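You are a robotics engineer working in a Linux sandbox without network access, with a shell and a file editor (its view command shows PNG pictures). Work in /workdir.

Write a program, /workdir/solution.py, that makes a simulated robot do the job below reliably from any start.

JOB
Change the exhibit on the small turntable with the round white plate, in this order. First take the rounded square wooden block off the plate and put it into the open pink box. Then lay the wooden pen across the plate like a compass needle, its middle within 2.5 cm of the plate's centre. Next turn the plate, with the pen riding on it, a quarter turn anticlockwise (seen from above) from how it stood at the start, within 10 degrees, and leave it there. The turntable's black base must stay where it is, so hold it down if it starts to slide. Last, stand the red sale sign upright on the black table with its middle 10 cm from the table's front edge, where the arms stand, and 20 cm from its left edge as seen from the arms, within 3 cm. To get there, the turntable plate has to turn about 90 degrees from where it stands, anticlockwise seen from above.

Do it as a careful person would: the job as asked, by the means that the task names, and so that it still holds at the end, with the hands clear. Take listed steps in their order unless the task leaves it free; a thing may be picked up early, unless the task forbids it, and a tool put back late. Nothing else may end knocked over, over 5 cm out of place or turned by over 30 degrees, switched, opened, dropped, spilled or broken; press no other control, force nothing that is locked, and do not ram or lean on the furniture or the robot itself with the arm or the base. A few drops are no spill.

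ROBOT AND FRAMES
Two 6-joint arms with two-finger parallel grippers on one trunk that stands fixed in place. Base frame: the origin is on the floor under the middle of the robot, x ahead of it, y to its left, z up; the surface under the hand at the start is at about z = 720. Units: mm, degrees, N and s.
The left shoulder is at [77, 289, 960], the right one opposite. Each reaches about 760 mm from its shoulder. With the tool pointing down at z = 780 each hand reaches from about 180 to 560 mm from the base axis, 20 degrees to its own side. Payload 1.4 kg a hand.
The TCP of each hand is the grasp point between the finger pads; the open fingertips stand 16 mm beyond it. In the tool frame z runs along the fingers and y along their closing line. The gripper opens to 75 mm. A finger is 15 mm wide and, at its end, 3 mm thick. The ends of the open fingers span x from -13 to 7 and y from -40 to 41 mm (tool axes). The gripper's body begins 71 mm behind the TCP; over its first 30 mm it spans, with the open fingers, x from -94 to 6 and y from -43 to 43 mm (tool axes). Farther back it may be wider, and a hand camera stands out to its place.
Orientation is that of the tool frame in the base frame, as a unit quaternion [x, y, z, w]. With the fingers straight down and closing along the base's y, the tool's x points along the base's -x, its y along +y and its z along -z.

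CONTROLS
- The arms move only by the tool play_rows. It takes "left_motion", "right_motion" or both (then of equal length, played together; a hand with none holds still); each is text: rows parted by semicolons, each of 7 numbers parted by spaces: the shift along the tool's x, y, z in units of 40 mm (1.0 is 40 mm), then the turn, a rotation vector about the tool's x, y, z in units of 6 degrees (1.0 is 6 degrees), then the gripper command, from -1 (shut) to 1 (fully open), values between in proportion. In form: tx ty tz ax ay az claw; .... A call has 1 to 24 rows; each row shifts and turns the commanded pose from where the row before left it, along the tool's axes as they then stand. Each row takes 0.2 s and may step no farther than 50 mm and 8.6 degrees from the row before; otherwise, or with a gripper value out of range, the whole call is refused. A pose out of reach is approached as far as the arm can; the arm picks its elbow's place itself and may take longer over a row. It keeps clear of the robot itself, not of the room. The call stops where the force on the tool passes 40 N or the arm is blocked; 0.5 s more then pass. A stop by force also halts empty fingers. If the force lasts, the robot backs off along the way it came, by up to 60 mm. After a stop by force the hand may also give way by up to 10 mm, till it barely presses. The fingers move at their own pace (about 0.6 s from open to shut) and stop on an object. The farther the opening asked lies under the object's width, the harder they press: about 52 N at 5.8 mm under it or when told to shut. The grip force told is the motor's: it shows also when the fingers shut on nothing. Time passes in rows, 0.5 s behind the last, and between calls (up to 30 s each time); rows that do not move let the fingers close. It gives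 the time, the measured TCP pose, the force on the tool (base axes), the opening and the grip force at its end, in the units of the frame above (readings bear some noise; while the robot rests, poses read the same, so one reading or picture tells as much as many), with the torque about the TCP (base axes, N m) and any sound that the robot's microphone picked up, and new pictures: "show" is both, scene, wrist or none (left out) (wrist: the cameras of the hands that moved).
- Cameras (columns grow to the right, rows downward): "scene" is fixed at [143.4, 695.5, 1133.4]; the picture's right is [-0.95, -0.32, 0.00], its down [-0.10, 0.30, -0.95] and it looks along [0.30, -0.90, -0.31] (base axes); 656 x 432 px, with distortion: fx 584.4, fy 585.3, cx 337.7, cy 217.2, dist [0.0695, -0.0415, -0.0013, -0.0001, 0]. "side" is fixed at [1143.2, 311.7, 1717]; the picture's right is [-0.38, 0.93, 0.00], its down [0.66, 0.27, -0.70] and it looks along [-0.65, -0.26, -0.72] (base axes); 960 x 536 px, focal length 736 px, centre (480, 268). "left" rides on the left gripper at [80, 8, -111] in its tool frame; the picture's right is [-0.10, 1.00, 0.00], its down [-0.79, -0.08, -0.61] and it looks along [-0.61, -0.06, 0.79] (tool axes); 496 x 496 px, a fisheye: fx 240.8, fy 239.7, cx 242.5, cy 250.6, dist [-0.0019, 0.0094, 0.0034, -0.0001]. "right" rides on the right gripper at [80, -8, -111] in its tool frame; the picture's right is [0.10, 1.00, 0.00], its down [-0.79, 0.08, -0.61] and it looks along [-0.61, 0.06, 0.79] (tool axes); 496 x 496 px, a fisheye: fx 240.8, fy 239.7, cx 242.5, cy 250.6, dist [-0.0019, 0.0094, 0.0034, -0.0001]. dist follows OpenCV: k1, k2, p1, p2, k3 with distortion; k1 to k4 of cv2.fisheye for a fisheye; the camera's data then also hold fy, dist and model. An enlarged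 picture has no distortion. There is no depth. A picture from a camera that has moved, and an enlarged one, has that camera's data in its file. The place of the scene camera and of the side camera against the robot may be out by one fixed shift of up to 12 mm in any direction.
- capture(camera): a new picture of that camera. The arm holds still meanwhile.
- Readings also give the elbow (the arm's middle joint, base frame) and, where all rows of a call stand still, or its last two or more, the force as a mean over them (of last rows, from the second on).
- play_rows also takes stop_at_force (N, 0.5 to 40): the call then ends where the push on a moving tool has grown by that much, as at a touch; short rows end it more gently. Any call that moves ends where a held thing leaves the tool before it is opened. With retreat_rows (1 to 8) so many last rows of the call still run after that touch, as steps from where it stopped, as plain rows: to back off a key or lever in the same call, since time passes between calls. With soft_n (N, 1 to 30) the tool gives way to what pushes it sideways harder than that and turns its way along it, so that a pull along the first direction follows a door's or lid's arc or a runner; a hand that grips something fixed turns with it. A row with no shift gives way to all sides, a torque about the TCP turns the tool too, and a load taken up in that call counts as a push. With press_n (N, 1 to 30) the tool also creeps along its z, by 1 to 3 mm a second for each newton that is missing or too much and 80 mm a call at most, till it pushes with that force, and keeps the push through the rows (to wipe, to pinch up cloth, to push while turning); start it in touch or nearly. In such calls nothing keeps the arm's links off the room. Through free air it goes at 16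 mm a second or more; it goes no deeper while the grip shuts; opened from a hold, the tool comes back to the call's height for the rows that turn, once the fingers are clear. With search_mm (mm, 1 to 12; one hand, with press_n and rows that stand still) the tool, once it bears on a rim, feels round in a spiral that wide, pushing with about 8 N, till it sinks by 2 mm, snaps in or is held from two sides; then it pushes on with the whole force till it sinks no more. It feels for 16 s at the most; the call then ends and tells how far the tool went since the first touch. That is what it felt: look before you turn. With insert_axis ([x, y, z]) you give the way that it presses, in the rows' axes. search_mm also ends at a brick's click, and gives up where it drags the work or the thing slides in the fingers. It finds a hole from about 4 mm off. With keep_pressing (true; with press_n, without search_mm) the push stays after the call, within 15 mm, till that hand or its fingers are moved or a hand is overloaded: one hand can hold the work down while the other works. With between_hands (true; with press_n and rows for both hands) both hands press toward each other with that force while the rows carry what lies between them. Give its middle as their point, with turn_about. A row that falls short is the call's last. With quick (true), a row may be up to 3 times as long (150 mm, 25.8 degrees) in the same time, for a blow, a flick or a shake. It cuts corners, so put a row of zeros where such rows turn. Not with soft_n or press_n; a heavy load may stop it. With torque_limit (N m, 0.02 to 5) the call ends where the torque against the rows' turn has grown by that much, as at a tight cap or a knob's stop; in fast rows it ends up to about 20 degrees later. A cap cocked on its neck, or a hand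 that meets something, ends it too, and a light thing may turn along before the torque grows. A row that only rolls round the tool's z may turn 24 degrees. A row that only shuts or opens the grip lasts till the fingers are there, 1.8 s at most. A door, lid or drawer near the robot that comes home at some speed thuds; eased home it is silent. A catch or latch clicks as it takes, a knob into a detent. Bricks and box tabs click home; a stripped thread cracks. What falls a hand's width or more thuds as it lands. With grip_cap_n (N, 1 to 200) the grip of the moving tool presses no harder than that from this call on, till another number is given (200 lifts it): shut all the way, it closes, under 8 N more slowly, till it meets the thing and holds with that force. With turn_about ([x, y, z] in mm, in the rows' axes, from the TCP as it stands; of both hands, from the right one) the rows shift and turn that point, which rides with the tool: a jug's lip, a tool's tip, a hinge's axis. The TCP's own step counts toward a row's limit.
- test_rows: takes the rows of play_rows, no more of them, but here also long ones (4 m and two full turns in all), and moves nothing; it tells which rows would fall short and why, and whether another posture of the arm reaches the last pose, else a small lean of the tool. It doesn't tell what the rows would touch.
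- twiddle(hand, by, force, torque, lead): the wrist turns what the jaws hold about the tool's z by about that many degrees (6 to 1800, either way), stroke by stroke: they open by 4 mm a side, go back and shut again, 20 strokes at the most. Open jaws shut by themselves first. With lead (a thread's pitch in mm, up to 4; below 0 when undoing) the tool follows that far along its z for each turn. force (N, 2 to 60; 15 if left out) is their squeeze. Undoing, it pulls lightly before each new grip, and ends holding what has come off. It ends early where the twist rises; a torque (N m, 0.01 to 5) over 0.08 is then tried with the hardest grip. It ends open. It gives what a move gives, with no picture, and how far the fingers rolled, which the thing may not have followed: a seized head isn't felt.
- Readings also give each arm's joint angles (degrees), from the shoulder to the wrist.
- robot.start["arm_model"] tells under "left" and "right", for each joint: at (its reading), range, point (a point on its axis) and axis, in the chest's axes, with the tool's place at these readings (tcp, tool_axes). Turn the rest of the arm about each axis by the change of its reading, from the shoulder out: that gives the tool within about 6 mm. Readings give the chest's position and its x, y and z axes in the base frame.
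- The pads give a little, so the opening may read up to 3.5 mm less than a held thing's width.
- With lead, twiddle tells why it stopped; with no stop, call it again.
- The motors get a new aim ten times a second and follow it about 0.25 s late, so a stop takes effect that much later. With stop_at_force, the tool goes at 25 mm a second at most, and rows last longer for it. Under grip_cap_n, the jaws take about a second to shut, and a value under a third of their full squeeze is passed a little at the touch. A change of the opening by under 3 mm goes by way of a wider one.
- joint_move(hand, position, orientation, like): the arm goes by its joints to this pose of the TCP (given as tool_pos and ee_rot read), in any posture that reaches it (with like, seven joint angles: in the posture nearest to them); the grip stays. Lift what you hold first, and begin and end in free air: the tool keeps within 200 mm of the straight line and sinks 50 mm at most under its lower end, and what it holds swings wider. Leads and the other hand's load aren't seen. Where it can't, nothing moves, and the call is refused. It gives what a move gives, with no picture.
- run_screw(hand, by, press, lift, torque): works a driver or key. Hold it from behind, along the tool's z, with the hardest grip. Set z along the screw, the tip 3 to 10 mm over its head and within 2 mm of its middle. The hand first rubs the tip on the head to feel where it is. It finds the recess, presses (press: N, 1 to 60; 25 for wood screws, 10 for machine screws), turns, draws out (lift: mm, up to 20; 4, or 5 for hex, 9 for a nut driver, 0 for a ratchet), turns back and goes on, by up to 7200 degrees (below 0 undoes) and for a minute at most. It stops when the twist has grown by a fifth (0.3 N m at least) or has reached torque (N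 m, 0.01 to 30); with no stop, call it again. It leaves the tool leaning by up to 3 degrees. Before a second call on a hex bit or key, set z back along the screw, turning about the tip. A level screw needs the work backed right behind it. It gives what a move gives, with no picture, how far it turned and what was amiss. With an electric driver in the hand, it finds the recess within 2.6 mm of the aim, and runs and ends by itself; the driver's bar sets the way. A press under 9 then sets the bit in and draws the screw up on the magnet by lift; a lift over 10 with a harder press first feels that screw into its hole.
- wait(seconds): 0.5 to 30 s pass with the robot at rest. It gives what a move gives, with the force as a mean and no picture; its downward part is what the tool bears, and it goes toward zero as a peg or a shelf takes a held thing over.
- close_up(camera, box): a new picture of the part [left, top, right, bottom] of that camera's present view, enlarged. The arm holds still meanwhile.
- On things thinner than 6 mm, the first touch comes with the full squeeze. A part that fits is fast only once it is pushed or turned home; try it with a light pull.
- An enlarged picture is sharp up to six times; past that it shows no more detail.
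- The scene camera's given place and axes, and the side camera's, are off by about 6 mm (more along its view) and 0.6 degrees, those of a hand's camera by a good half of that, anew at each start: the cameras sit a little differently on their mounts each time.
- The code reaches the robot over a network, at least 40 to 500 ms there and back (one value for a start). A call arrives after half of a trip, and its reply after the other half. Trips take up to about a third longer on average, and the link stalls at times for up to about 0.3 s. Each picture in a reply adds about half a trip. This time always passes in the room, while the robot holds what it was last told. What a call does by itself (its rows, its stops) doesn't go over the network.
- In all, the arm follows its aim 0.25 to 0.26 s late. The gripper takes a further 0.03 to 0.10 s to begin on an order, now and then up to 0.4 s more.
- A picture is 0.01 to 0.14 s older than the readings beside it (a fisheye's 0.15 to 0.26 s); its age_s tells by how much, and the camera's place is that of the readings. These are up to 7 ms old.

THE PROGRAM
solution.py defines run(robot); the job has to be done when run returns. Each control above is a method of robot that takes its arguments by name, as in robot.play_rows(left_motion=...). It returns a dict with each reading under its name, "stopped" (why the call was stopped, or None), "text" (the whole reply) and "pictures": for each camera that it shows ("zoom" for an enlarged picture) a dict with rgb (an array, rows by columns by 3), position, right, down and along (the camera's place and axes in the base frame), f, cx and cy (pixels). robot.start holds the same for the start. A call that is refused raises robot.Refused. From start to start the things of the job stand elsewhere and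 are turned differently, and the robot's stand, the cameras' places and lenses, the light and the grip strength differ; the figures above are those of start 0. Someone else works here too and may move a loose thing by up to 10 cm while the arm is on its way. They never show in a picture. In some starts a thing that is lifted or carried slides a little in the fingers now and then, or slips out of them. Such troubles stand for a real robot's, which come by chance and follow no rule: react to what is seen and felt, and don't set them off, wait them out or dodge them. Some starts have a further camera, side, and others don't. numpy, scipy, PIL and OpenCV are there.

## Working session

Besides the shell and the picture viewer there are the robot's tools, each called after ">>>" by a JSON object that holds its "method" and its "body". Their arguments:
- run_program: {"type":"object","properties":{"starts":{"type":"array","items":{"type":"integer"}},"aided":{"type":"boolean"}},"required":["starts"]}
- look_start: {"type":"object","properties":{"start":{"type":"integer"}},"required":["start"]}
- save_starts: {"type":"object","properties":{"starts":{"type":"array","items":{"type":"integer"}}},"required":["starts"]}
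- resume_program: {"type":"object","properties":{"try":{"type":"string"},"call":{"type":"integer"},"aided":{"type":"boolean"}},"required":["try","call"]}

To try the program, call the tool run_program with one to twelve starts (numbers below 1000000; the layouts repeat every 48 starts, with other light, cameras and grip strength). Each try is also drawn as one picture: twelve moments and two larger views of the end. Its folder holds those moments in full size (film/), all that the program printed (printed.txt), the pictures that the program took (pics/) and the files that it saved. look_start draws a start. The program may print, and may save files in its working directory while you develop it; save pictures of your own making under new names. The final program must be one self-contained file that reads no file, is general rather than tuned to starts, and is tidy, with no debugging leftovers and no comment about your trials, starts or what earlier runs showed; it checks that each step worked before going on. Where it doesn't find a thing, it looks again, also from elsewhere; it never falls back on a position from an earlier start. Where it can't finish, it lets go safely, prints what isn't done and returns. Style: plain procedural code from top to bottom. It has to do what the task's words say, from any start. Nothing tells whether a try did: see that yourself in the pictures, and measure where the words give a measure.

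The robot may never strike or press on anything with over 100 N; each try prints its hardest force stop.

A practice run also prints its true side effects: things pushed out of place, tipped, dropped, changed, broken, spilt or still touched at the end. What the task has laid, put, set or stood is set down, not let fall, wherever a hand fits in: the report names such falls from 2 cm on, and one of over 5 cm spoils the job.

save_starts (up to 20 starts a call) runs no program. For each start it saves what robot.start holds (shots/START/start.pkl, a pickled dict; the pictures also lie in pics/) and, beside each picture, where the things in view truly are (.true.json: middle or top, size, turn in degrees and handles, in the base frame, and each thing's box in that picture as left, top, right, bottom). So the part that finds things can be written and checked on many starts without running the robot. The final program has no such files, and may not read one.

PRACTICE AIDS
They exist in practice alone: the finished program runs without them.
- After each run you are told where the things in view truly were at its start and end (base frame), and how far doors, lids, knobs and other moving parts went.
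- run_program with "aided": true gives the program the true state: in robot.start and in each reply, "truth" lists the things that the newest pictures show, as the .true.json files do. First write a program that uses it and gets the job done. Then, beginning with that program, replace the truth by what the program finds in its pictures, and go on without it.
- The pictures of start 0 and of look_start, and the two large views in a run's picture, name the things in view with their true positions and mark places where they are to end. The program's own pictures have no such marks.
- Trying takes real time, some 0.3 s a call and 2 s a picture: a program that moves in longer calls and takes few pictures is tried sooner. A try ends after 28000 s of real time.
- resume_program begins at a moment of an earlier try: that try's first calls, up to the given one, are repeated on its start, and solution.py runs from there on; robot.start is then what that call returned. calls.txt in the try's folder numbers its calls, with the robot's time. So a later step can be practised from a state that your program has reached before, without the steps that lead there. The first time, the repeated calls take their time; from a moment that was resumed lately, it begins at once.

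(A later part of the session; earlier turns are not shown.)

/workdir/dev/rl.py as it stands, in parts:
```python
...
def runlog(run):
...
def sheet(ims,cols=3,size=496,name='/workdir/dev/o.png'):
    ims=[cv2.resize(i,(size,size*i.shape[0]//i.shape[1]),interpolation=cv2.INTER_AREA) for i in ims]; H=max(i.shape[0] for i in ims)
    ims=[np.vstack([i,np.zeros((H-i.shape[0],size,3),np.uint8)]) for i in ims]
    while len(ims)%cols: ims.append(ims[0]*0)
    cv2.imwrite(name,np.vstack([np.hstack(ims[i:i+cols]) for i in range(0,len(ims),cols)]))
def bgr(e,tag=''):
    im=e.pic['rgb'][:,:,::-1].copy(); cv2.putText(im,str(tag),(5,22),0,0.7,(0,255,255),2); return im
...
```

```bash
cd /workdir && cat src/c_arm.py
```

```text
# ---------------------------------------------------------------- arms

SHOULDERS = {"left": (60, 300, 960), "right": (60, -300, 960)}
UPPER_ARM, FOREARM, WRIST = 264.0, 252.2, 74.0
WRIST_TO_TOOL = np.array([44.0, 0.0, 166.4])
JOINT_RANGES = np.array([(-140, 140), (-88, 118), (-12, 161), (-74, 102), (-88, 88), (-118, 118)])
FINGERTIP = np.array([3.0, 0.0, 16.0])
OPEN = 75.0


def pointing(place, yaw, pitch):
    """The hand at a place, heading along yaw, with its fingers raised by pitch from straight down."""
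    return frame(place, yaw, 180 - pitch)


def new_arm(name, readings):
    """level and white: see new_view.  lag: how far each joint trails its command.  load and hold: the thing in the fingers and
    its pose in the tool frame."""
    arm = SimpleNamespace(name=name, shoulder=np.array(SHOULDERS[name], float), level=np.array([-4.0, 0.0, 0.0]),
                          white=np.ones(3), lag=np.zeros(6), opening=OPEN, load=None, hold=None)
    note(arm, readings)
    return arm


def note(arm, readings):
    arm.tool = frame(readings[arm.name + "_tool_pos"])
    arm.tool[:3, :3] = Rotation.from_quat(readings[arm.name + "_ee_rot"]).as_matrix()
    arm.gap = readings[arm.name + "_finger_gap"]
    arm.upthrust = readings[arm.name + "_wrist_force"][2]


def hand_of(arm):
    return levelled(arm.tool, arm.level)


def joints_for(arm, tool):
    """The joint angles for a pose of the tool, and how much of the arm's reach is to spare there."""
    wrist = carried(tool, -WRIST_TO_TOOL) - arm.shoulder
    turn = heading(wrist)
    fingers = tool[:3, 2] @ frame(yaw=turn)[:3, :3]
    lean, swing = heading(fingers[[2, 0]]) % 360, -np.degrees(np.arcsin(np.clip(fingers[1], -1, 1)))
    roll = yaw_of(inverse(frame(yaw=turn, pitch=lean, roll=swing)) @ tool)
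    end = np.array([wrist[2], np.hypot(*wrist[:2]) - 20]) - WRIST * toward(lean)[:2]
    elbow = np.degrees(np.arccos(np.clip((end @ end - UPPER_ARM ** 2 - FOREARM ** 2) / (2 * UPPER_ARM * FOREARM), -1, 1)))
    shoulder = heading(end) - heading(UPPER_ARM * toward(0) + FOREARM * toward(elbow))
    joints = np.array([turn, shoulder, elbow, lean - shoulder - elbow, swing, roll])
    return joints, UPPER_ARM + FOREARM - np.linalg.norm(end)


def links(arm, joints):
    """The frames of the forearm, the wrist and the tool."""
    turn, shoulder, elbow, bend, swing, roll = joints
    upper_arm = frame(arm.shoulder, yaw=turn) @ frame((20, 0, 0), pitch=shoulder)
    forearm = upper_arm @ frame((0, 0, UPPER_ARM), pitch=elbow)
    wrist = forearm @ frame((0, 0, FOREARM), pitch=bend)
    return forearm, wrist, wrist @ frame((0, 0, WRIST), roll=swing) @ frame(yaw=roll) @ frame(WRIST_TO_TOOL)


def between(start, end, stride, turn=6.0):
    """Evenly spaced poses after the start, on the straight way to the end."""
    step = np.r_[end[:3, 3] - start[:3, 3], untwist(end @ inverse(start))[3:]]
    count = int(max(np.linalg.norm(step[:3]) / stride, np.linalg.norm(step[3:]) / turn)) + 1
    return [nudged(start, step * k / count) for k in range(1, count + 1)]


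def play(robot, arm, steps, openings):
    rows = [" ".join(f"{value:.4f}" for value in (*step[:3] / 40, *step[3:] / 6, 2 * opening / OPEN - 1))
            for step, opening in zip(steps, openings)]
    arm.opening = openings[-1]
    for first in range(0, len(rows), 24):
        reply = robot.play_rows(**{arm.name + "_motion": "; ".join(rows[first:first + 24])})
        note(arm, reply)
        if reply["stopped"]:
            arm.lag = np.zeros(6)
            raise Setback(f"the {arm.name} arm was stopped: {reply['stopped']}")


def follow(robot, arm, tools, opening):
    """Lead the tool through poses as it reads them.  Each joint is sent ahead by what friction makes it trail."""
    joints = joints_for(arm, arm.tool)[0]
    command, steps = links(arm, joints + arm.lag)[2], []
    for tool in tools:
        before, joints = joints, joints_for(arm, tool)[0]
        friction = np.array([0.18, 0.1 + apart(tool, frame(arm.shoulder)) / 850, 0.42, 0.3, 0.3, 0.25])
        arm.lag = np.clip(arm.lag + 4 * (joints - before), -friction, friction)
        for pose in between(command, links(arm, joints + arm.lag)[2], 45, 8):
            steps.append(untwist(inverse(command) @ pose))
            command = pose
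    steps.append(np.zeros(6))
    play(robot, arm, steps, np.linspace(arm.opening, opening, len(steps) + 1)[1:])


def move(robot, arm, goals, stride=30.0, corrections=0, opening=None):
    """Take the hand through true poses in straight lines, by strides of so many mm."""
    tools = [arm.tool]
    for goal in goals:
        tools += between(tools[-1], levelled(goal, -arm.level), stride)
    follow(robot, arm, tools[1:], arm.opening if opening is None else opening)
    for _ in range(corrections):
        if np.linalg.norm(arm.tool[:3, 3] - tools[-1][:3, 3]) > 2:
            follow(robot, arm, between(arm.tool, tools[-1], stride), arm.opening)


def grip(robot, arm, opening):
    play(robot, arm, np.zeros((3, 6)), [opening] * 3)


# ---------------------------------------------------------------- planning

def solid(corners):
    return np.unique(ConvexHull(corners).equations.round(4), axis=0)


FINGERS = {side: solid(finger_points(0, side)) for side in (1, -1)}
GRIPPER = [solid(lattice((6, -94), (-50, 50), (-58, -110))), solid(lattice((-8, -80), (-38, 38), (-110, -200))),
           solid(lattice((66, 108), (-28, 28), (-100, -144)))]
FOREARM_LINK = solid(lattice((-35, 35), (-35, 35), (0, FOREARM)))
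WRIST_LINK = solid(lattice((-40, 40), (-42, 42), (-38, WRIST + 35)))
ROBOT_BEAM = lattice((130, 170), range(-420, 421, 15), (820, 850, 880))
IMPOSSIBLE = 100.0


def obstacles(places, without=()):
    return np.vstack([ROBOT_BEAM] + [carried(places[thing.name], thing.bulk) for thing in THINGS
                                     if thing.name in places and thing.name not in without])


def awkwardness(arm, hand, cloud, opening, hold=None):
    """A cost that grows as the arm nears its limits, or as it or its load nears a cloud of points."""
    joints, spare = joints_for(arm, hand)
    margin = np.minimum(joints - JOINT_RANGES[:, 0], JOINT_RANGES[:, 1] - joints).min()
    cost = max(0, 1.15 - spare / 17) ** 2 + max(0, 1.15 - margin / 12) ** 2
    if cost > 4:
        return IMPOSSIBLE * cost
    forearm, wrist, _ = links(arm, joints)
    parts = [(forearm, FOREARM_LINK, 30), (wrist, WRIST_LINK, 30)] + [(hand, part, 25) for part in GRIPPER]
    parts += [(hand @ frame((0, side * opening / 2, 0)), FINGERS[side], 15) for side in FINGERS]
    if hold is not None:
        parts.append((hand @ hold, solid(arm.load.bulk), 25))
    shortfall = max(1.15 - (carried(inverse(pose), cloud) @ faces[:, :3].T + faces[:, 3]).max(axis=1).min() / room
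                    for pose, faces, room in parts)
    return IMPOSSIBLE * (cost + max(0, shortfall) ** 2)


def option(cost, hands, opening, hold=None, **details):
    """A way to do something: what it costs in itself, and the poses that the hand has to take for it."""
    return SimpleNamespace(cost=cost, hands=hands, opening=opening, hold=hold, **details)


def cheapest(arm, options, cloud, limit=IMPOSSIBLE):
    """The best option that is possible, with its awkwardness added to its cost, or None."""
    best = None
    for candidate in sorted(options, key=lambda one: one.cost):
        bound, worst = min(limit, best.cost - candidate.cost if best else np.inf), 0.0
        for hand in candidate.hands:
            if worst < bound:
                worst = max(worst, awkwardness(arm, hand, cloud, candidate.opening, candidate.hold))
        if worst < bound:
            candidate.cost += worst
            best = candidate
    return best


def needed(plan, purpose):
    if plan is None:
        raise Setback(f"the arm has no clear way to {purpose}")
    return plan


def raised(pose, height):
    """The pose, no lower than this height."""
    return shifted(pose, UP * max(0, height - pose[2, 3]))


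def swing(arm, start, goal):
    """Poses on the way that turns all joints evenly."""
    return [links(arm, joints)[2] for joints in np.linspace(joints_for(arm, start)[0], joints_for(arm, goal)[0], 7)]


def along(start, corners):
    return [pose for one, other in zip([start] + corners, corners) for pose in between(one, other, 20, 10)]


def route(places, arm, start, goal):
    """The corners of a clear way for the hand: straight if it can be, else over or round what is in between.  A load
    is kept low where it can be."""
    climb = 0.8 if arm.load else 0.12
    ways = [(0, [goal])]
    for rise in 0, 30, 60, 100, 140, 180:
        ends = [raised(pose, min(start[2, 3], goal[2, 3]) + rise) for pose in (start, goal)]
        ways += [(1 + climb * rise, ends + [goal]), (10 + climb * rise, swing(arm, *ends) + [goal])]
    straight = between(start, goal, 2, 2)
    ways += [(distance / 10 + 3 * climb * rise, [shifted(straight[len(straight) // 2], distance * toward(angle) + rise * UP), goal])
             for distance in (30, 60, 100, 140) for angle in range(0, 360, 45) for rise in (0, 30, 70)]
    for leeway in 12, 30, 60:
        options = [option(cost, [hand for hand in along(start, corners) if distance_between(hand, start) > leeway],
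                          max(arm.gap, arm.opening), arm.hold, corners=corners) for cost, corners in ways]
        way = cheapest(arm, options, obstacles(places), IMPOSSIBLE + leeway - 10)
        if way:
            return way.corners
    raise Setback(f"the {arm.name} arm has no clear way")


def travel(robot, places, arm, goal, corrections=0):
    move(robot, arm, route(places, arm, hand_of(arm), goal), 25 if arm.load else 35, corrections)
    if distance_between(hand_of(arm), goal) > 40:
        raise Setback(f"the {arm.name} arm doesn't get where it is sent")
```

```bash
cd /workdir && cat src/d_job.py
```

```text
# ---------------------------------------------------------------- looking for things

PARKED = {"left": pointing((320, 310, 980), 0, 15), "right": pointing((320, -310, 980), 0, 15)}
LOOKOUTS = {
    "left": [pointing((335, 220, 980), 0, 3), pointing((380, 150, 990), 0, 50), pointing((340, 90, 985), -20, 8),
             pointing((420, 230, 985), -25, 30), pointing((330, 270, 980), 10, 3), pointing((430, 40, 990), -10, 55)],
    "right": [pointing((340, -260, 950), 0, 8), pointing((380, -370, 980), 0, 12), pointing((350, -140, 960), 25, 12),
              pointing((420, -250, 985), -10, 30), pointing((290, -340, 950), -20, 3)],
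}


def look(robot, places, arm, things=()):
    """Take a picture with the hand's camera, level it by the plate and look for things in it.  The view's "found"
    names those that it shows."""
    view = new_view(robot.capture(camera=arm.name)["pictures"][arm.name], arm.tool, arm.gap, arm.level, arm.white)
    if arm.load:
        find_in_hand(view, arm)
    view.found = [thing.name for thing in (PLATE, *things) if spot(view, places, thing)]
    if "plate" in view.found:
        arm.white = colour_cast(view, places)
    arm.level = view.level
    return view


def find_in_hand(view, arm):
    """Bring the load's pose in the fingers up to date, and blank it out of the view.  It counts as having slid down or
    swung only where that fits the picture plainly better."""
    hand, doubt = hand_of(arm), view.doubt
    view.doubt = np.eye(3) * 1e-4
    best = fit(view, arm.load, hand @ arm.hold, (10, 3, 0, 0, 0, 3))
    freedom = (6, 3, 6, 0, 0, 3) if arm.load is SIGN else (6, 3, 6, 3, 10, 3)
    slid = max((fit(view, arm.load, shifted(hand @ arm.hold, -drop * UP), freedom) for drop in (0, 9, 18, 27)),
               key=lambda one: one.quality)
    view.quality = (best.quality, slid.quality)
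    if slid.quality > best.quality + 0.1:
        best = slid
    if best.quality > 0.6:
        arm.hold = inverse(hand) @ best.pose
    view.doubt = doubt
    hide(view, inverse(view.mount) @ arm.hold, np.vstack(arm.load.parts))


def locate(robot, places, arm, thing, also=()):
    """Look for a thing from where the hand is, then from one lookout after the other."""
    for lookout in [None] + LOOKOUTS[arm.name]:
        if lookout is not None:
            travel(robot, places, arm, lookout)
        if thing.name in look(robot, places, arm, (*also, thing)).found:
            return
    raise Setback(f"the {thing.name} isn't to be seen")


def park(robot, places, arm):
    if distance_between(hand_of(arm), PARKED[arm.name]) > 30:
        travel(robot, places, arm, PARKED[arm.name])


def take_over(robot, places, arms, name):
    """The arm of that name, once the other one is out of its way."""
    park(robot, places, arms["left" if name == "right" else "right"])
    return arms[name]


def find(robot, places, arms, thing, first):
    """Look for a thing with one arm and, failing that, with the other."""
    try:
        locate(robot, places, take_over(robot, places, arms, first), thing)
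    except Setback:
        locate(robot, places, take_over(robot, places, arms, "left" if first == "right" else "right"), thing)


# ---------------------------------------------------------------- taking things and setting them down

# arm: the usual one.  pitch: the hand's best pitch; with the block it leans back far enough to stay over the box.
# lift and rise: how high the thing is lifted, and brought over its place.  leg: how far the hand goes between looks.
# depth: how far the hand feels its way down; the light box would be dragged along if it were pressed on.
HANDLING = {"block": SimpleNamespace(arm="right", pitch=35, lift=35, rise=75, leg=600, depth=15),
            "pen": SimpleNamespace(arm="left", pitch=25, lift=40, rise=30, leg=600, depth=20),
            "sign": SimpleNamespace(arm="left", pitch=15, lift=22, rise=22, leg=130, depth=50)}


def destination(places, arm, thing):
    """Where a thing is to stand, and the heading that it should have there."""
    if thing is BLOCK:
        return np.r_[places["box"][:2, 3], BOX_FLOOR_Z], heading(places["box"][:3, 3] - arm.shoulder) / 2
    if thing is PEN:
        return places["plate"][:3, 3], heading(places["plate"][:3, 3] - SHOULDERS["left"])
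    return carried(places["table"], (100, -200, 0)), yaw_of(places["table"]) + 90


def plan_set_down(places, arm, thing, hold, lie, chosen=None):
    """The hand's best pose for standing a thing at its place, and the pose above it.  It keeps close to an earlier
    choice."""
    place, best_yaw = destination(places, arm, thing)
    options = []
    for turn in range(-180, 180, 5):
        hand = frame(place, best_yaw + turn) @ lie.pose @ inverse(hold)
        cost = abs(wrapped(turn, 180)) / 2 + (60 if thing is SIGN and abs(turn) > 90 else 0)
        if chosen:
            cost = abs(wrapped(turn - chosen.turn)) * 4
        options.append(option(cost, [hand, shifted(hand, HANDLING[thing.name].rise * UP)], 45, turn=turn))
    return cheapest(arm, options, obstacles(places, without=[thing.name, "box"]))


def backed(hand, back, rise):
    return shifted(hand, rise * UP - back * hand[:3, 2])


def pinches(point, yaw, width, pitch):
    """Ways to pinch the block or the pen with the fingertips at a point.  From "hover" the hand takes a last look,
    then it goes by "approach" to "start" and shuts at "end"."""
    hand = pointing(point, yaw, pitch) @ frame(-FINGERTIP)
    hover = backed(hand, 25, 50)
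    for cost, room in (0, 44), (4, 31), (15, 18):
        yield option(cost, [hand, hover], min(width + room, OPEN), hover=hover, approach=[shifted(hand, 25 * UP)],
                     start=hand, end=hand, shove=np.zeros(3))


def board_grasps(point, length_yaw, width, pitch):
    """Ways to take the sign by its board.  A far sign can only be reached askew: the hand then goes a little to the
    side, and comes back while the fingers shut and swing the board in between them, which shoves it forward.  The last
    look is always taken from one side, since the board's edge alone tells little."""
    for skew in range(-55, 56, 5):
        yaw, sine = length_yaw + skew, np.sin(np.radians(skew))
        end = pointing(point - 10 * np.sin(np.radians(pitch)) * toward(yaw), yaw, pitch)
        start = shifted(end, 25 * sine * toward(yaw + 90))
        approach = [backed(start, 75, 30), backed(start, 55, 10)]
        for aside in (165 * sine - 85, 165 * sine + 85) if abs(skew) < 30 else [0]:
            hover = shifted(approach[0], aside * toward(yaw + 90))
            yield option(1.2 * abs(skew) + abs(aside) / 15, [start, shifted(end, 22 * UP), hover], OPEN, hover=hover,
                         approach=approach, start=start, end=end, shove=50 * (1 - np.cos(np.radians(skew))) * toward(yaw))


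def hold_in(hand, pose):
    """A thing's pose in the tool frame, once the shutting fingers have brought it into line."""
    turn = wrapped(heading(hand[:3, 1]) - 90 - yaw_of(pose), 180)
    return inverse(hand) @ nudged(pose, np.r_[0, 0, 0, 0, 0, turn])


def plan_grasp(places, arm, thing, blind=()):
    """The best grasp from which the thing can also be set down at its place, or None.  It shuns the blind poses, from
    which the thing couldn't be made out."""
    pose = places[thing.name]
    lie = rest_of(thing, pose)
    point = carried(footprint(thing, pose), lie.grip)
    options = []
    for pitch, side in product(range(0, 86 if thing is SIGN else 46, 5), (0, 180)):
        grasps = list((board_grasps if thing is SIGN else pinches)(point, yaw_of(pose) + side, lie.width, pitch))
        delivery = plan_set_down(places, arm, thing, hold_in(grasps[0].end, pose), lie)
        for grasp in grasps if delivery else []:
            grasp.cost += 0.6 * abs(pitch - HANDLING[thing.name].pitch) + delivery.cost
            grasp.cost += min(distance_between(grasp.hover, hand_of(arm)) / 6, 10)
            grasp.cost += sum(max(0, 80 - distance_between(grasp.hover, hand)) for hand in blind)
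            options.append(grasp)
    return cheapest(arm, options, obstacles(places, without=[thing.name]))


def best_arm(places, arms, thing):
    """The name of the arm that takes a thing to its place with most ease."""
    plans = {name: plan_grasp(places, arm, thing) for name, arm in arms.items()}
    costs = {name: plan.cost + (0 if name == HANDLING[thing.name].arm else 40 if thing is not SIGN else 300)
             for name, plan in plans.items() if plan}
    if not costs:
        raise Setback(f"neither arm has a clear way to the {thing.name}")
    return min(costs, key=costs.get)


def advance(robot, places, arm, goal, leg):
    """Go one leg of the way to a goal."""
    way = along(hand_of(arm), route(places, arm, hand_of(arm), goal))
    gone = np.cumsum([np.linalg.norm(one[:3, 3] - other[:3, 3]) for one, other in zip([hand_of(arm)] + way, way)])
    way = way if gone[-1] < 1.25 * leg else way[:np.searchsorted(gone, leg) + 1]
    move(robot, arm, way, 25, 1)
    if distance_between(hand_of(arm), way[-1]) > 40:
        raise Setback(f"the {arm.name} arm doesn't get where it is sent")


def pick_up(robot, places, arm, thing):
    """Go to a thing, see that it is still there, take it and lift it clear."""
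    if arm.opening < OPEN:
        grip(robot, arm, OPEN)
    seen, blind = False, []
    for _ in range(14):
        grasp = needed(plan_grasp(places, arm, thing, blind), f"the {thing.name}")
        if seen and distance_between(grasp.hover, hand_of(arm)) < 35:
            break
        advance(robot, places, arm, grasp.hover, HANDLING[thing.name].leg)
        seen = thing.name in look(robot, places, arm, [thing]).found
        if not seen and distance_between(grasp.hover, hand_of(arm)) < 45:
            blind.append(grasp.hover)
            locate(robot, places, arm, thing)
    else:
        raise Setback(f"the {thing.name} doesn't stay in one place")
    move(robot, arm, grasp.approach, 20, 1, grasp.opening)
    move(robot, arm, [grasp.start], 10)
    if thing is SIGN:
        move(robot, arm, [grasp.end], 2, opening=6)
    grip(robot, arm, 0)
    if abs(arm.gap - rest_of(thing, places[thing.name]).width - 2) > 5.5:
        raise Setback(f"the fingers missed the {thing.name}")
    arm.load, arm.hold = thing, hold_in(hand_of(arm), shifted(places.pop(thing.name), grasp.shove))
    move(robot, arm, [shifted(hand_of(arm), HANDLING[thing.name].lift * UP)], 10, 1)


def check_hold(arm):
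    if arm.gap < 3:
        raise Setback(f"the {arm.load.name} slipped out of the fingers")


def carry(robot, places, arm):
    """Bring the load over its place, leg by leg, and give the hand's pose for setting it down."""
    thing, plan = arm.load, None
    for _ in range(14):
        check_hold(arm)
        view = look(robot, places, arm, [BOX] if thing is BLOCK else [])
        lie = rest_of(thing, hand_of(arm) @ arm.hold)
        plan = needed(plan_set_down(places, arm, thing, arm.hold, lie, plan), f"the place for the {thing.name}")
        hand, hover = plan.hands
        if distance_between(hover, hand_of(arm)) > 25:
            advance(robot, places, arm, hover, HANDLING[thing.name].leg)
        elif thing is BLOCK and "box" not in view.found:
            locate(robot, places, arm, BOX)
        else:
            return hand
    raise Setback(f"the {thing.name} doesn't get to its place")


def lower(robot, arm, hand, depth):
    """Lower the hand over a pose by short steps, until it falls behind its command and is felt to bear on something."""
    top = hand_of(arm)[2, 3]
    for sent in np.arange(5, depth + 5, 5):
        move(robot, arm, [shifted(hand, (hand_of(arm)[2, 3] - 5 - hand[2, 3]) * UP)])
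        if sent - (top - hand_of(arm)[2, 3]) + arm.upthrust > 9.5:
            return


def set_down(robot, places, arm, hand):
    """Lower the load until it stands, let go of it and draw back."""
    thing = arm.load
    move(robot, arm, [shifted(hand, 14 * UP)], 15, 1)
    lower(robot, arm, hand, HANDLING[thing.name].depth)
    check_hold(arm)
    places[thing.name] = hand @ arm.hold
    arm.load = arm.hold = None
    grip(robot, arm, OPEN if thing is SIGN else min(arm.gap + 30, OPEN))
    move(robot, arm, [backed(hand_of(arm), 10, 70)], 15)


def transfer(robot, places, arms, thing):
    """Find a thing and take it to its place.  Gives the arm that did it."""
    find(robot, places, arms, thing, HANDLING[thing.name].arm)
    arm = take_over(robot, places, arms, best_arm(places, arms, thing))
    pick_up(robot, places, arm, thing)
    set_down(robot, places, arm, carry(robot, places, arm))
    return arm


def let_go(robot, places, arm):
    """After a setback: lower whatever is still held onto what is under it, open the hand and lift it clear."""
    if arm.load:
        thing, pose = arm.load, hand_of(arm) @ arm.hold
        fall = max(0, carried(pose, thing.bulk)[:, 2].min() - ground(places, thing, pose[:3, 3]))
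        places[thing.name] = standing(places, thing, pose)
        arm.load = arm.hold = None
        if arm.gap > 3:
            with suppress(Setback):
                lower(robot, arm, hand_of(arm), fall + 15)
    if hand_of(arm)[2, 3] < 930:
        with suppress(Setback):
            grip(robot, arm, OPEN if hand_of(arm)[2, 3] > 830 else np.clip(arm.gap + 30, arm.opening, OPEN))
            move(robot, arm, [backed(hand_of(arm), 10, 70)], 15)


# ---------------------------------------------------------------- the plate

LETTERING_RADII = np.arange(66, 90, 0.5)


def plate_viewpoint(places, arm):
    """A pose from which the hand's camera sees the whole plate below the fingers."""
    centre = places["plate"][:3, 3]
    options = [option(pitch, [pointing(centre, heading(centre - arm.shoulder), pitch) @ frame((-55, 0, -120))], OPEN)
               for pitch in range(25, 51, 5)]
    return needed(cheapest(arm, options, obstacles(places)), "a view of the plate").hands[0]


def read_plate(robot, places, arm, viewpoint, things=()):
    """A close view of the plate.  Its "lettering" is the print on the plate's border, unrolled by half degrees."""
    travel(robot, places, arm, viewpoint, 1)
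    view = look(robot, places, arm, things)
    if "plate" not in view.found:
        raise Setback("the plate isn't to be seen")
    rings = np.array([at_height(circle(radius, 720), 0) for radius in LETTERING_RADII]) + places["plate"][:3, 3]
    border = np.clip(pixels(view, to_camera(view), rings[-1]), 0, np.array(view.free.shape[::-1]) - 1)
    box = [int(value) for value in (*border.min(axis=0), *border.max(axis=0))]
    picture = robot.close_up(camera=arm.name, box=box)["pictures"]["zoom"]
    close = new_view(picture, arm.tool, arm.gap, arm.level, arm.white)
    spots = pixels(close, to_camera(close), rings)
    grey = gaussian_filter(sampled(close.colours["grey"], spots), 1, mode=("nearest", "wrap"))
    paper = grey_closing(grey, size=(11, 9), mode=("nearest", "wrap"))
    wood = gaussian_filter(sampled(close.colours["wood"], spots), 1.5, mode=("nearest", "wrap"))
    covered = (wood > np.median(wood) + 0.35) | (paper < 0.6 * np.median(paper)) | ~in_sight(close, spots)
    ink = np.minimum(1 - grey / paper, 0.15) * ~grey_dilation(covered, size=(9, 11), mode=("nearest", "wrap"))
    view.lettering = gaussian_filter(ink, 0.8, mode="wrap") - gaussian_filter(ink, (2, 8), mode="wrap")
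    return view


def lettering_turn(before, after):
    """By how much the print has turned from one close view to another, or None where no good match stands out."""
    turns = np.arange(-90, 270, 0.5)
    columns = np.argmax(gaussian_filter1d((before ** 2).sum(axis=0), 20, mode="wrap")) + np.arange(-50, 51)
    word = unit(before[4:-4, columns % 720].ravel())
    match = np.array([max(word @ unit(after[row:row + len(before) - 8, (columns + round(2 * turn)) % 720].ravel())
                          for row in range(9)) for turn in turns])
    best = np.argmax(match)
    rival = match[np.abs(wrapped(turns - turns[best])) > 4].max()
    return turns[best] if match[best] > max(0.5, 1.4 * rival) else None


def inspect_exhibit(robot, places, arms, plate):
    """See how far the pen lies from the middle of the plate, and bring the plate's turn and its base's slide up to date.
    The turn is followed by the pen that rides on the plate, and set right by the print where that can be made out."""
    view = read_plate(robot, places, take_over(robot, places, arms, "left"), plate.viewpoint, [PEN])
    pen_yaw = yaw_of(places["pen"]) if "pen" in view.found else None
    if pen_yaw is not None and plate.pen_yaw is not None:
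        plate.turned += wrapped(pen_yaw - plate.pen_yaw - plate.pushed / 2, 180) + plate.pushed / 2
    by_print = lettering_turn(plate.lettering, view.lettering)
    if by_print is None or abs(by_print - plate.turned) > 5:
        print("inspect", by_print, round(plate.turned, 1))
    if by_print is not None:
        plate.turned = by_print
    plate.pen_yaw, plate.pushed, plate.slid = pen_yaw, 0.0, apart(places["plate"], plate.home)
    plate.pen_off = np.inf if pen_yaw is None else apart(places["pen"], places["plate"])


def push_plate_round(robot, places, arm, angle, press):
    """Turn the plate with the shut fingertips laid on it beside the pen, pressed on by so many mm."""
    centre = places["plate"][:3, 3]
    inward = heading(arm.shoulder - centre)

    def tips_at(bearing, pitch, height=0.0):
        return pointing(centre + 70 * toward(bearing) + height * UP, inward + 180, pitch) @ frame(-FINGERTIP)

    options = []
    for offset in range(-170, 181, 10):
        first = inward + offset - angle
        if abs(np.sin(np.radians(first - yaw_of(places["pen"])))) > 0.6:
            options += [option(abs(offset) / 5 + pitch / 5, [tips_at(first + angle * k / 3, pitch, 5) for k in range(4)],
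                               0, first=first, pitch=pitch) for pitch in (20, 30, 40)]
    stroke = needed(cheapest(arm, options, obstacles(places, without=["plate", "pen"])), "the plate")
    grip(robot, arm, 0)
    travel(robot, places, arm, tips_at(stroke.first, stroke.pitch, 60))
    move(robot, arm, [tips_at(stroke.first, stroke.pitch, 6)], 12, 1)
    touched = heading(carried(hand_of(arm), FINGERTIP) - centre)
    move(robot, arm, [shifted(hand_of(arm), -(6 + press) * UP)], 4)
    for _ in range(3):
        tips = carried(hand_of(arm), FINGERTIP) - centre
        left = wrapped(touched + angle - heading(tips))
        if abs(left) > 1.5:
            bearings = np.linspace(0, left, int(abs(left) / 6) + 2)[1:] + heading(tips)
            move(robot, arm, [tips_at(bearing, stroke.pitch, tips[2]) for bearing in bearings])
    move(robot, arm, [shifted(hand_of(arm), (press + 70) * UP)], 8)


# ---------------------------------------------------------------- the steps

def survey(robot, places, arms, plate):
    """Find what stands on the table, and note how the plate stands before anything is touched."""
    left, right = arms["left"], arms["right"]
    travel(robot, places, right, LOOKOUTS["right"][0])
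    look(robot, places, right, [BOX])
    park(robot, places, right)
    for lookout in LOOKOUTS["left"][:2]:
        travel(robot, places, left, lookout)
        look(robot, places, left, [thing for thing in (TABLE, PEN, SIGN) if thing.name not in places])
    for thing in PLATE, SIGN, TABLE:
        if thing.name not in places:
            find(robot, places, arms, thing, "left")
    plate.viewpoint = plate_viewpoint(places, take_over(robot, places, arms, "left"))
    plate.lettering = read_plate(robot, places, left, plate.viewpoint, [BLOCK]).lettering
    plate.home = places["plate"]


def box_the_block(robot, places, arms, plate):
    if "box" not in places:
        find(robot, places, arms, BOX, "right")
    arm = transfer(robot, places, arms, BLOCK)
    locate(robot, places, arm, BLOCK, also=[BOX])
    if (np.abs(carried(inverse(places["box"]), places["block"][:3, 3])[:2]) > (75, 35)).any():
        raise Setback("the block isn't in the box")


def lay_the_pen(robot, places, arms, plate):
    plate.pen_yaw = None
    transfer(robot, places, arms, PEN)
    inspect_exhibit(robot, places, arms, plate)
    if plate.pen_off > 14:
        raise Setback("the pen isn't in the middle of the plate")


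def turn_the_plate(robot, places, arms, plate, tolerance=4):
    """Turn the plate stroke by stroke.  The fingertips press harder where they slip or where the base begins to slide,
    which holds it down."""
    press = 7.0
    for _ in range(8):
        before, slid = plate.turned, plate.slid
        pushed = plate.pushed
        inspect_exhibit(robot, places, arms, plate)
        if plate.pen_off > 20:
            lay_the_pen(robot, places, arms, plate)
        if abs(plate.turned - 90) < tolerance:
            return
        if pushed and (wrapped(plate.turned - before) / pushed < 0.4 or plate.slid > slid + 5):
            press = min(press + 4, 19)
        plate.pushed = wrapped(90 - plate.turned)
        push_plate_round(robot, places, arms["left"], plate.pushed, press)
    raise Setback("the plate doesn't come round to a quarter turn")


def stand_the_sign(robot, places, arms, plate):
    transfer(robot, places, arms, SIGN)
    arm = take_over(robot, places, arms, "left")
    travel(robot, places, arm, pointing(destination(places, arm, SIGN)[0] + (30, 30, 265), 0, 3))
    grip(robot, arm, 0)
    locate(robot, places, arm, SIGN, also=[TABLE])
    place, yaw = destination(places, arm, SIGN)
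    print("sign off by", (places["sign"][:2, 3] - place[:2]).round(), round(wrapped(yaw_of(places["sign"]) - yaw, 180)))
    if apart(places["sign"], frame(place)) > 14 or abs(wrapped(yaw_of(places["sign"]) - yaw, 180)) > 25:
        raise Setback("the sign isn't at its place")


def check_the_exhibit(robot, places, arms, plate):
    turn_the_plate(robot, places, arms, plate, tolerance=8)


def clear_hands(robot, places, arms):
    for arm in sorted(arms.values(), key=lambda one: -distance_between(hand_of(one), PARKED[one.name])):
        let_go(robot, places, arm)
        with suppress(Setback):
            park(robot, places, arm)


def attempt(robot, places, arms, plate, step):
    """Try a step until it has worked, a few times at the most."""
    for _ in range(5):
        try:
            step(robot, places, arms, plate)
            return True
        except (Setback, robot.Refused) as setback:
            print("setback:", setback)
            clear_hands(robot, places, arms)
    return False


def run(robot):
    arms = {name: new_arm(name, robot.start) for name in SHOULDERS}
    places = {}
    plate = SimpleNamespace(turned=0.0, pushed=0.0, slid=0.0, pen_yaw=None)
    steps = [survey, box_the_block, lay_the_pen, turn_the_plate, stand_the_sign, check_the_exhibit]
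    while steps and attempt(robot, places, arms, plate, steps[0]):
        steps.pop(0)
    clear_hands(robot, places, arms)
    print("not done: " + ", ".join(step.__name__.replace("_", " ") for step in steps) if steps else "done")
```

```bash
cd /workdir && cat dev/t_tab.py; cat dev/rl.py; cat dev/tail.py; cat dev/ed.py; cat dev/build.sh; cat dev/tr.sh; cat dev/score.py; ls runs | tr '\n' ' '
```

```text
exec(open('/workdir/dev/rl.py').read().split("if __name__")[0].replace("exec(open('/workdir/dev/src.py').read())","exec(open('/workdir/dev/src.py').read().replace('exec(compile(CODE,','exec(compile(CODE.replace(\"np.arange(120.0, 880\",\"np.arange(180.0, 880\"),'))"))
from multiprocessing import Pool
import re,os
cv2.setNumThreads(1)
def variants(v):
    red,green,blue=np.moveaxis(cv2.GaussianBlur(v.picture['rgb'].astype(np.float32),(0,0),0.7),2,0)
    g=(green-red)/(green+red+20)
    t2=np.percentile(g[(green>25)&(v.free>0)],30)
    lg=np.log(green+10); ref=np.percentile(lg[v.free>0],25)
    d2=np.clip(1.3-(g-t2)*14,0,1)-0.8*(np.clip(lg-ref,-1,1.0)-0.3)
    old=v.colours['table']
    fix=np.clip(old+0.2,0,1)-0.8*np.clip(np.log((green+10)/70),-1,1)
    fix2=np.clip(0.7-(green-red-4)/(green+red+20)*12,0,1)-0.8*np.clip(np.log((green+10)/70),-1,1)
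    fix3=np.clip(0.5-(green-red-4)/(green+red+20)*12,0,1)-0.5*np.clip(np.log((green+10)/70),-1,1)
    return {'fix140':(fix,140,140),'fix2':(fix2,140,140),'fix3':(fix3,140,140),'fix3b':(fix3,120,120)}
def items():
    out=[]
    for d in sorted(glob.glob('/workdir/runs/01[2-9]_*')):
        if not os.path.exists(d+'/trace.txt'): continue
        T=open(d+'/trace.txt').read(); E=runlog(d)
        for m in re.finditer(r'(\d+) LOOK (\S+)\n    plate.*\n    table.*\n(?:.*\n)*?    level \[(.*)\]',T):
            e=E[int(m.group(1))]
            if 'plate' in e.truth: out.append((d[-11:],int(m.group(1)),m.group(2),e,[float(x) for x in m.group(3).split()]))
    return out
def one(it):
    d,n,w,e,lev=it; pc=np.array(e.truth['plate']['centre']); corner=pc[:2]+[-220,420]
    v=vw(e,(-4,0,0) if w=='survey' else lev); P={'plate':frame((*pc[:2],762))}; spot(v,P,PLATE); row={}
    for k,(im,ln,l2) in variants(v).items():
        TABLE.parts=[lattice((0,l2),(-ln,0),[0])]
        TABLE.inside=np.vstack([lattice([12], range(-15, -ln, -15), [0]), lattice(range(15, l2, 15), [-12], [0])])
        TABLE.outside=np.vstack([lattice([-12], range(-15, -ln, -15), [0]), lattice(range(15, l2, 15), [12], [0])])
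        u=SimpleNamespace(**vars(v)); u.colours=dict(v.colours,table=im); p=dict(P); ok=spot(u,p,TABLE)
        row[k]=(u.quality,*((p['table'][:2,3]-corner) if ok else (np.nan,np.nan)))
    return d,n,w,row
if __name__=='__main__':
    np.set_printoptions(precision=2); TABLE.enough=0.5
    R=Pool(2).map(one,items())
    for k in R[0][3]:
        A=np.array([r[3][k] for r in R]); ok=~np.isnan(A[:,1]); er=np.hypot(A[ok,1],A[ok,2])
        print(k,len(A),'found',ok.sum(),'q>.8',(A[:,0]>.8).sum(),'q>.9',(A[:,0]>.9).sum(),'meanq %.3f'%A[:,0].mean(),'err rms %.1f'%np.sqrt((er**2).mean()),'max false %.2f'%A[ok,0][er>35].max())
    for d,n,w,row in R:
        if min(b[0] for b in row.values())<0.88 and any(np.hypot(b[1],b[2])<35 for b in row.values()): print(d,n,w[-6:],*['%.2f%s'%(b[0],' BAD%.0f'%np.hypot(b[1],b[2]) if np.hypot(b[1],b[2])>25 else '') for b in row.values()])
exec(open('/workdir/dev/src.py').read())
import pickle,glob
NAMES={'wooden soap bar':'block','gift box':'box','wooden pen':'pen','turntable plate':'plate','sale sign':'sign'}
def runlog(run):
    d=run if run.startswith('/') else sorted(glob.glob('/workdir/runs/*'+run))[-1]
    st,L=pickle.load(open(d+'/log.pkl','rb')); last=st; out={}
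    for n,(name,kw,r) in enumerate(L,1):
        if 'left_tool_pos' in r: last=r
        if name in('capture','close_up'):
            h=kw['camera']; p=list(r['pictures'].values())[0]
            tr={NAMES[t['name']]:t for t in r.get('truth',[]) if t['name'] in NAMES and 'centre' in t}
            out[n]=SimpleNamespace(pic=p,hand=h,tool=tool_of(last,h),gap=last[h+'_finger_gap'],truth=tr,zoom=name=='close_up')
    return out
def vw(e,level=(-3,0,0)): return new_view(e.pic,e.tool,e.gap,level)
def sheet(ims,cols=3,size=496,name='/workdir/dev/o.png'):
    ims=[cv2.resize(i,(size,size*i.shape[0]//i.shape[1]),interpolation=cv2.INTER_AREA) for i in ims]; H=max(i.shape[0] for i in ims)
    ims=[np.vstack([i,np.zeros((H-i.shape[0],size,3),np.uint8)]) for i in ims]
    while len(ims)%cols: ims.append(ims[0]*0)
    cv2.imwrite(name,np.vstack([np.hstack(ims[i:i+cols]) for i in range(0,len(ims),cols)]))
def bgr(e,tag=''):
    im=e.pic['rgb'][:,:,::-1].copy(); cv2.putText(im,str(tag),(5,22),0,0.7,(0,255,255),2); return im
if __name__=='__main__' and sys.argv[0].endswith('rl.py'):
    E=runlog(sys.argv[1]); sheet([bgr(E[int(n)],n) for n in sys.argv[2:]])


# ---------------------------------------------------------------- development recorder
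import pickle as _pk, sys as _sys, traceback as _tb, time as _time
np.set_printoptions(precision=1, suppress=True, linewidth=200)
_LOG, _TXT, _TRUE = [], [], {}
_NAMES = {'wooden soap bar': 'block', 'gift box': 'box', 'wooden pen': 'pen', 'turntable plate': 'plate', 'sale sign': 'sign'}
def _stack():
    return '>'.join(f.name for f in _tb.extract_stack() if f.name[0] not in '_<' and f.name in globals() and f.name not in ('run', 'attempt', 'follow', 'play', 'look'))
def _say(*a): _TXT.append(' '.join(str(x) for x in a))
_print = print
def print(*a, **k): _print(*a, **k); _say('##', *a)
class _Rec:
    def __init__(self, robot): self.r = robot; self.start = robot.start; self.Refused = robot.Refused; self.n = 0
    def __getattr__(self, name):
        def call(**kw):
            rep = getattr(self.r, name)(**kw); self.n += 1; _TRUE['n'] = self.n
            _LOG.append((name, kw, {k: v for k, v in rep.items() if k != 'text'}))
            if name in ('capture', 'close_up'):
                _TRUE['now'] = {_NAMES[t['name']]: t for t in rep.get('truth', []) if t['name'] in _NAMES and 'centre' in t}
            return rep
        return call
_spot, _move, _look, _run, _fih = spot, move, look, run, find_in_hand
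def spot(view, places, thing):
    ok = _spot(view, places, thing); t = _TRUE.get('now', {}).get(thing.name)
    o = '    %s %s' % (thing.name, 'q%.2f' % getattr(view, 'quality', 0))
    if ok: o += ' at %s yaw %.0f tilt %.0f' % (places[thing.name][:3, 3], yaw_of(places[thing.name]), tilt_of(places[thing.name]))
    else: o += ' NOT FOUND'
    if t: o += '  TRUE %s yaw %s tilt %s %s' % (t['centre'], t.get('yaw'), t.get('tilt'), t.get('now', ''))
    _say(o); return ok
def find_in_hand(view, arm):
    old = hand_of(arm) @ arm.hold; r = _fih(view, arm); new = hand_of(arm) @ arm.hold; t = _TRUE.get('now', {}).get(arm.load.name)
    _say('    held q%.2f/%.2f' % view.quality, new[:3, 3], 'yaw %.0f tilt %.0f' % (yaw_of(new), tilt_of(new)), 'change', untwist(inverse(old) @ new), 'TRUE', t and (t['centre'], t.get('yaw'), t.get('tilt')))
    return r
def look(robot, places, arm, *a, **k):
    _say(_TRUE.get('n', 0) + 1, 'LOOK', _stack()); v = _look(robot, places, arm, *a, **k); _say('    level', v.level); return v
def move(robot, arm, goals, *a, **k):
    n = _TRUE.get('n', 0)
    try: _move(robot, arm, goals, *a, **k)
    finally:
        H = hand_of(arm); g = goals[-1]; e = np.r_[H[:3, 3] - g[:3, 3], untwist(H @ inverse(g))[3:]]
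        _say('%d-%d' % (n + 1, _TRUE.get('n', 0)), arm.name[0], _stack(), len(goals), g[:3, 3].round().astype(int), 'y%.0f p%.0f' % (heading(np.cross(g[:3, 1], UP)), np.degrees(np.arccos(np.clip(-g[2, 2], -1, 1)))), 'err', e[:3], '%.1f' % np.linalg.norm(e[3:]), 'gap', arm.gap, 'F', np.round(_LOG[-1][2][arm.name + '_wrist_force']).astype(int))
def run(robot):
    t0 = _time.process_time()
    try: _run(_Rec(robot))
    except Exception: _print(_tb.format_exc()[-1200:])
    _print('calls', len(_LOG), 'pictures', sum(c[0] != 'play_rows' for c in _LOG), 'cpu %.0f' % (_time.process_time() - t0))
    _pk.dump((robot.start, _LOG), open('log.pkl', 'wb')); open('trace.txt', 'w').write('\n'.join(_TXT) + '\n')
def sub(p,pairs):
    s=open(p).read()
    for a,b in pairs:
        assert s.count(a)==1,(p,a,s.count(a))
        s=s.replace(a,b)
    open(p,'w').write(s)
def block(p,a,b,new):
    s=open(p).read(); i=s.index(a); j=s.index(b,i) if b else len(s); open(p,'w').write(s[:i]+new+s[j:])
A,B,C,D=('/workdir/src/'+n for n in('a_head.py','b_see.py','c_arm.py','d_job.py'))
#!/bin/sh
cd /workdir; cat src/[a-y]_*.py > solution.py
[ "$1" = dev ] && cat dev/tail.py >> solution.py
python -m py_compile solution.py && rm -rf __pycache__; wc -l solution.py
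#!/bin/sh
# dev/tr.sh RUN FROM_PATTERN TO_PATTERN
f=$(ls -d /workdir/runs/*$1 | tail -1)/trace.txt
awk -v a="$2" -v b="$3" '$0~a{f=1} f&&b!=""&&$0~b{exit} f' $f | sed -E 's/box_the_block>|lay_the_pen>|stand_the_sign>|turn_the_plate>|transfer>|>move//g; s/TRUE \[[^]]*\] yaw None tilt None/T/; s/ +/ /g; s/\.0([],])/\1/g; s/ yaw -?0 tilt 0 T / T /' | awk '/LOOK/{printf "%s%s L", (n++?"\n":""), $1; k=1; next} /^ (plate|block|pen|sign|box|table|held|level)/{printf ";%s", $0; next} {printf "\n%s", $0}' | grep -v '^$' | cut -c1-330; echo
import pickle,glob,re,sys,os,numpy as np
for d in sorted(sum((glob.glob('/workdir/runs/'+p+'_*') for p in sys.argv[1:]),[])):
    if not os.path.exists(d+'/log.pkl'): continue
    st,L=pickle.load(open(d+'/log.pkl','rb')); T=open(d+'/trace.txt').read()
    pc=np.array([t for t in st['truth'] if t['name']=='turntable plate'][0]['centre'][:2]); o=[]
    for m in re.finditer(r'(\d+) LOOK (\S+)\n((?:    .*\n)*)',T):
        for l in m.group(3).split('\n'):
            k=re.match(r'    (\w+) q(\S+) at (\[.*?\])(?:.*TRUE (\[.*?\]))?',l)
            if k:
                p=np.array([float(x) for x in re.findall(r'-?[\d.]+',k.group(3))])[:2]
                t=pc+[-220,420] if k.group(1)=='table' else pc if k.group(1)=='plate' else np.array(eval(k.group(4)))[:2] if k.group(4) else p
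                if np.linalg.norm(p-t)>32: o.append('%s@%s q%s off%.0f'%(k.group(1),m.group(1),k.group(2),np.linalg.norm(p-t)))
            k=re.match(r'    (\w+) q(\S+) NOT',l)
            if k and k.group(1)!='plate' and not(m.group(2)=='survey' and k.group(1)=='sign'): o.append('no %s@%s q%s'%(k.group(1),m.group(1),k.group(2)))
    N={'wooden soap bar':'block','wooden pen':'pen','sale sign':'sign'}; falls=[]
    for m in re.finditer(r'(\d+)-(\d+) [lr] (\w+)>.*set_down>lower>move.*\n(?=\d+-\d+ [lr] \S*set_down>move)',T):
        n=int(m.group(2)); nm={'box_the_block':'block','lay_the_pen':'pen','stand_the_sign':'sign'}.get(m.group(3),'pen')
        z=[[t['centre'][2] for t in L[k-1][2].get('truth',[]) if N.get(t['name'])==nm and 'centre' in t] for k in (n,n+2)]
        if all(z): falls.append('%s%.0f'%(nm[0],z[0][0]-z[1][0]))
    print(d[14:],' '.join(falls),*o,sep=' | ')
004_start0 005_start0 006_start0 007_start31 007_start44 008_start0 008_start3 008_start31 009_start0 010_start0 011_start0 011_start26 011_start31 012_start26 012_start3 012_start31 012_start33 012_start44 012_start9 013_start1 013_start10 013_start11 013_start12 013_start2 013_start4 013_start5 013_start6 013_start7 013_start8 014_start13 014_start14 014_start15 014_start16 014_start17 014_start18 014_start19 014_start20 014_start21 014_start22 014_start23 014_start24 015_start20 015_start25 015_start27 015_start28 015_start29 015_start30 015_start32 015_start34 015_start35 015_start36 015_start37 015_start38 016_start0 016_start26 016_start31 016_start39 016_start40 016_start41 016_start42 016_start43 016_start44 016_start45 016_start46 016_start47 
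```

```bash
cd /workdir && python - <<'E'
exec(open('/workdir/dev/rl.py').read().split("if __name__")[0])
ims=[]
for r,ns in (('016_start26',[5]),('016_start46',[5,28]),('016_start42',[5]),('015_start20',[5]),('014_start13',[5])):
    E=runlog(r)
    for n in ns: ims.append(bgr(E[n],r[4:]+' %d'%n))
sheet(ims)
E
cat dev/src.py
```

```text
import glob,sys
sys.path.insert(0,'/workdir/dev')
CODE=''.join(open(f).read() for f in sorted(glob.glob('/workdir/src/[a-y]_*.py')))
exec(compile(CODE,'/workdir/dev/all.py','exec'))
open('/workdir/dev/all.py','w').write(CODE)
np.set_printoptions(precision=1,suppress=True,linewidth=200)
def tool_of(r,h):
    T=np.eye(4); T[:3,:3]=Rotation.from_quat(r[h+'_ee_rot']).as_matrix(); T[:3,3]=r[h+'_tool_pos']; return T
def paint(im,view,thing,f,col=(0,255,0)):
    s=to_camera(view,f.level)@f.pose; P,_=outline(thing.parts,inverse(s)[:3,3])
    for u in pixels(view,s,P): cv2.circle(im,tuple(int(round(float(a))) for a in np.clip(u,-9,3000)),0,col,-1)
```

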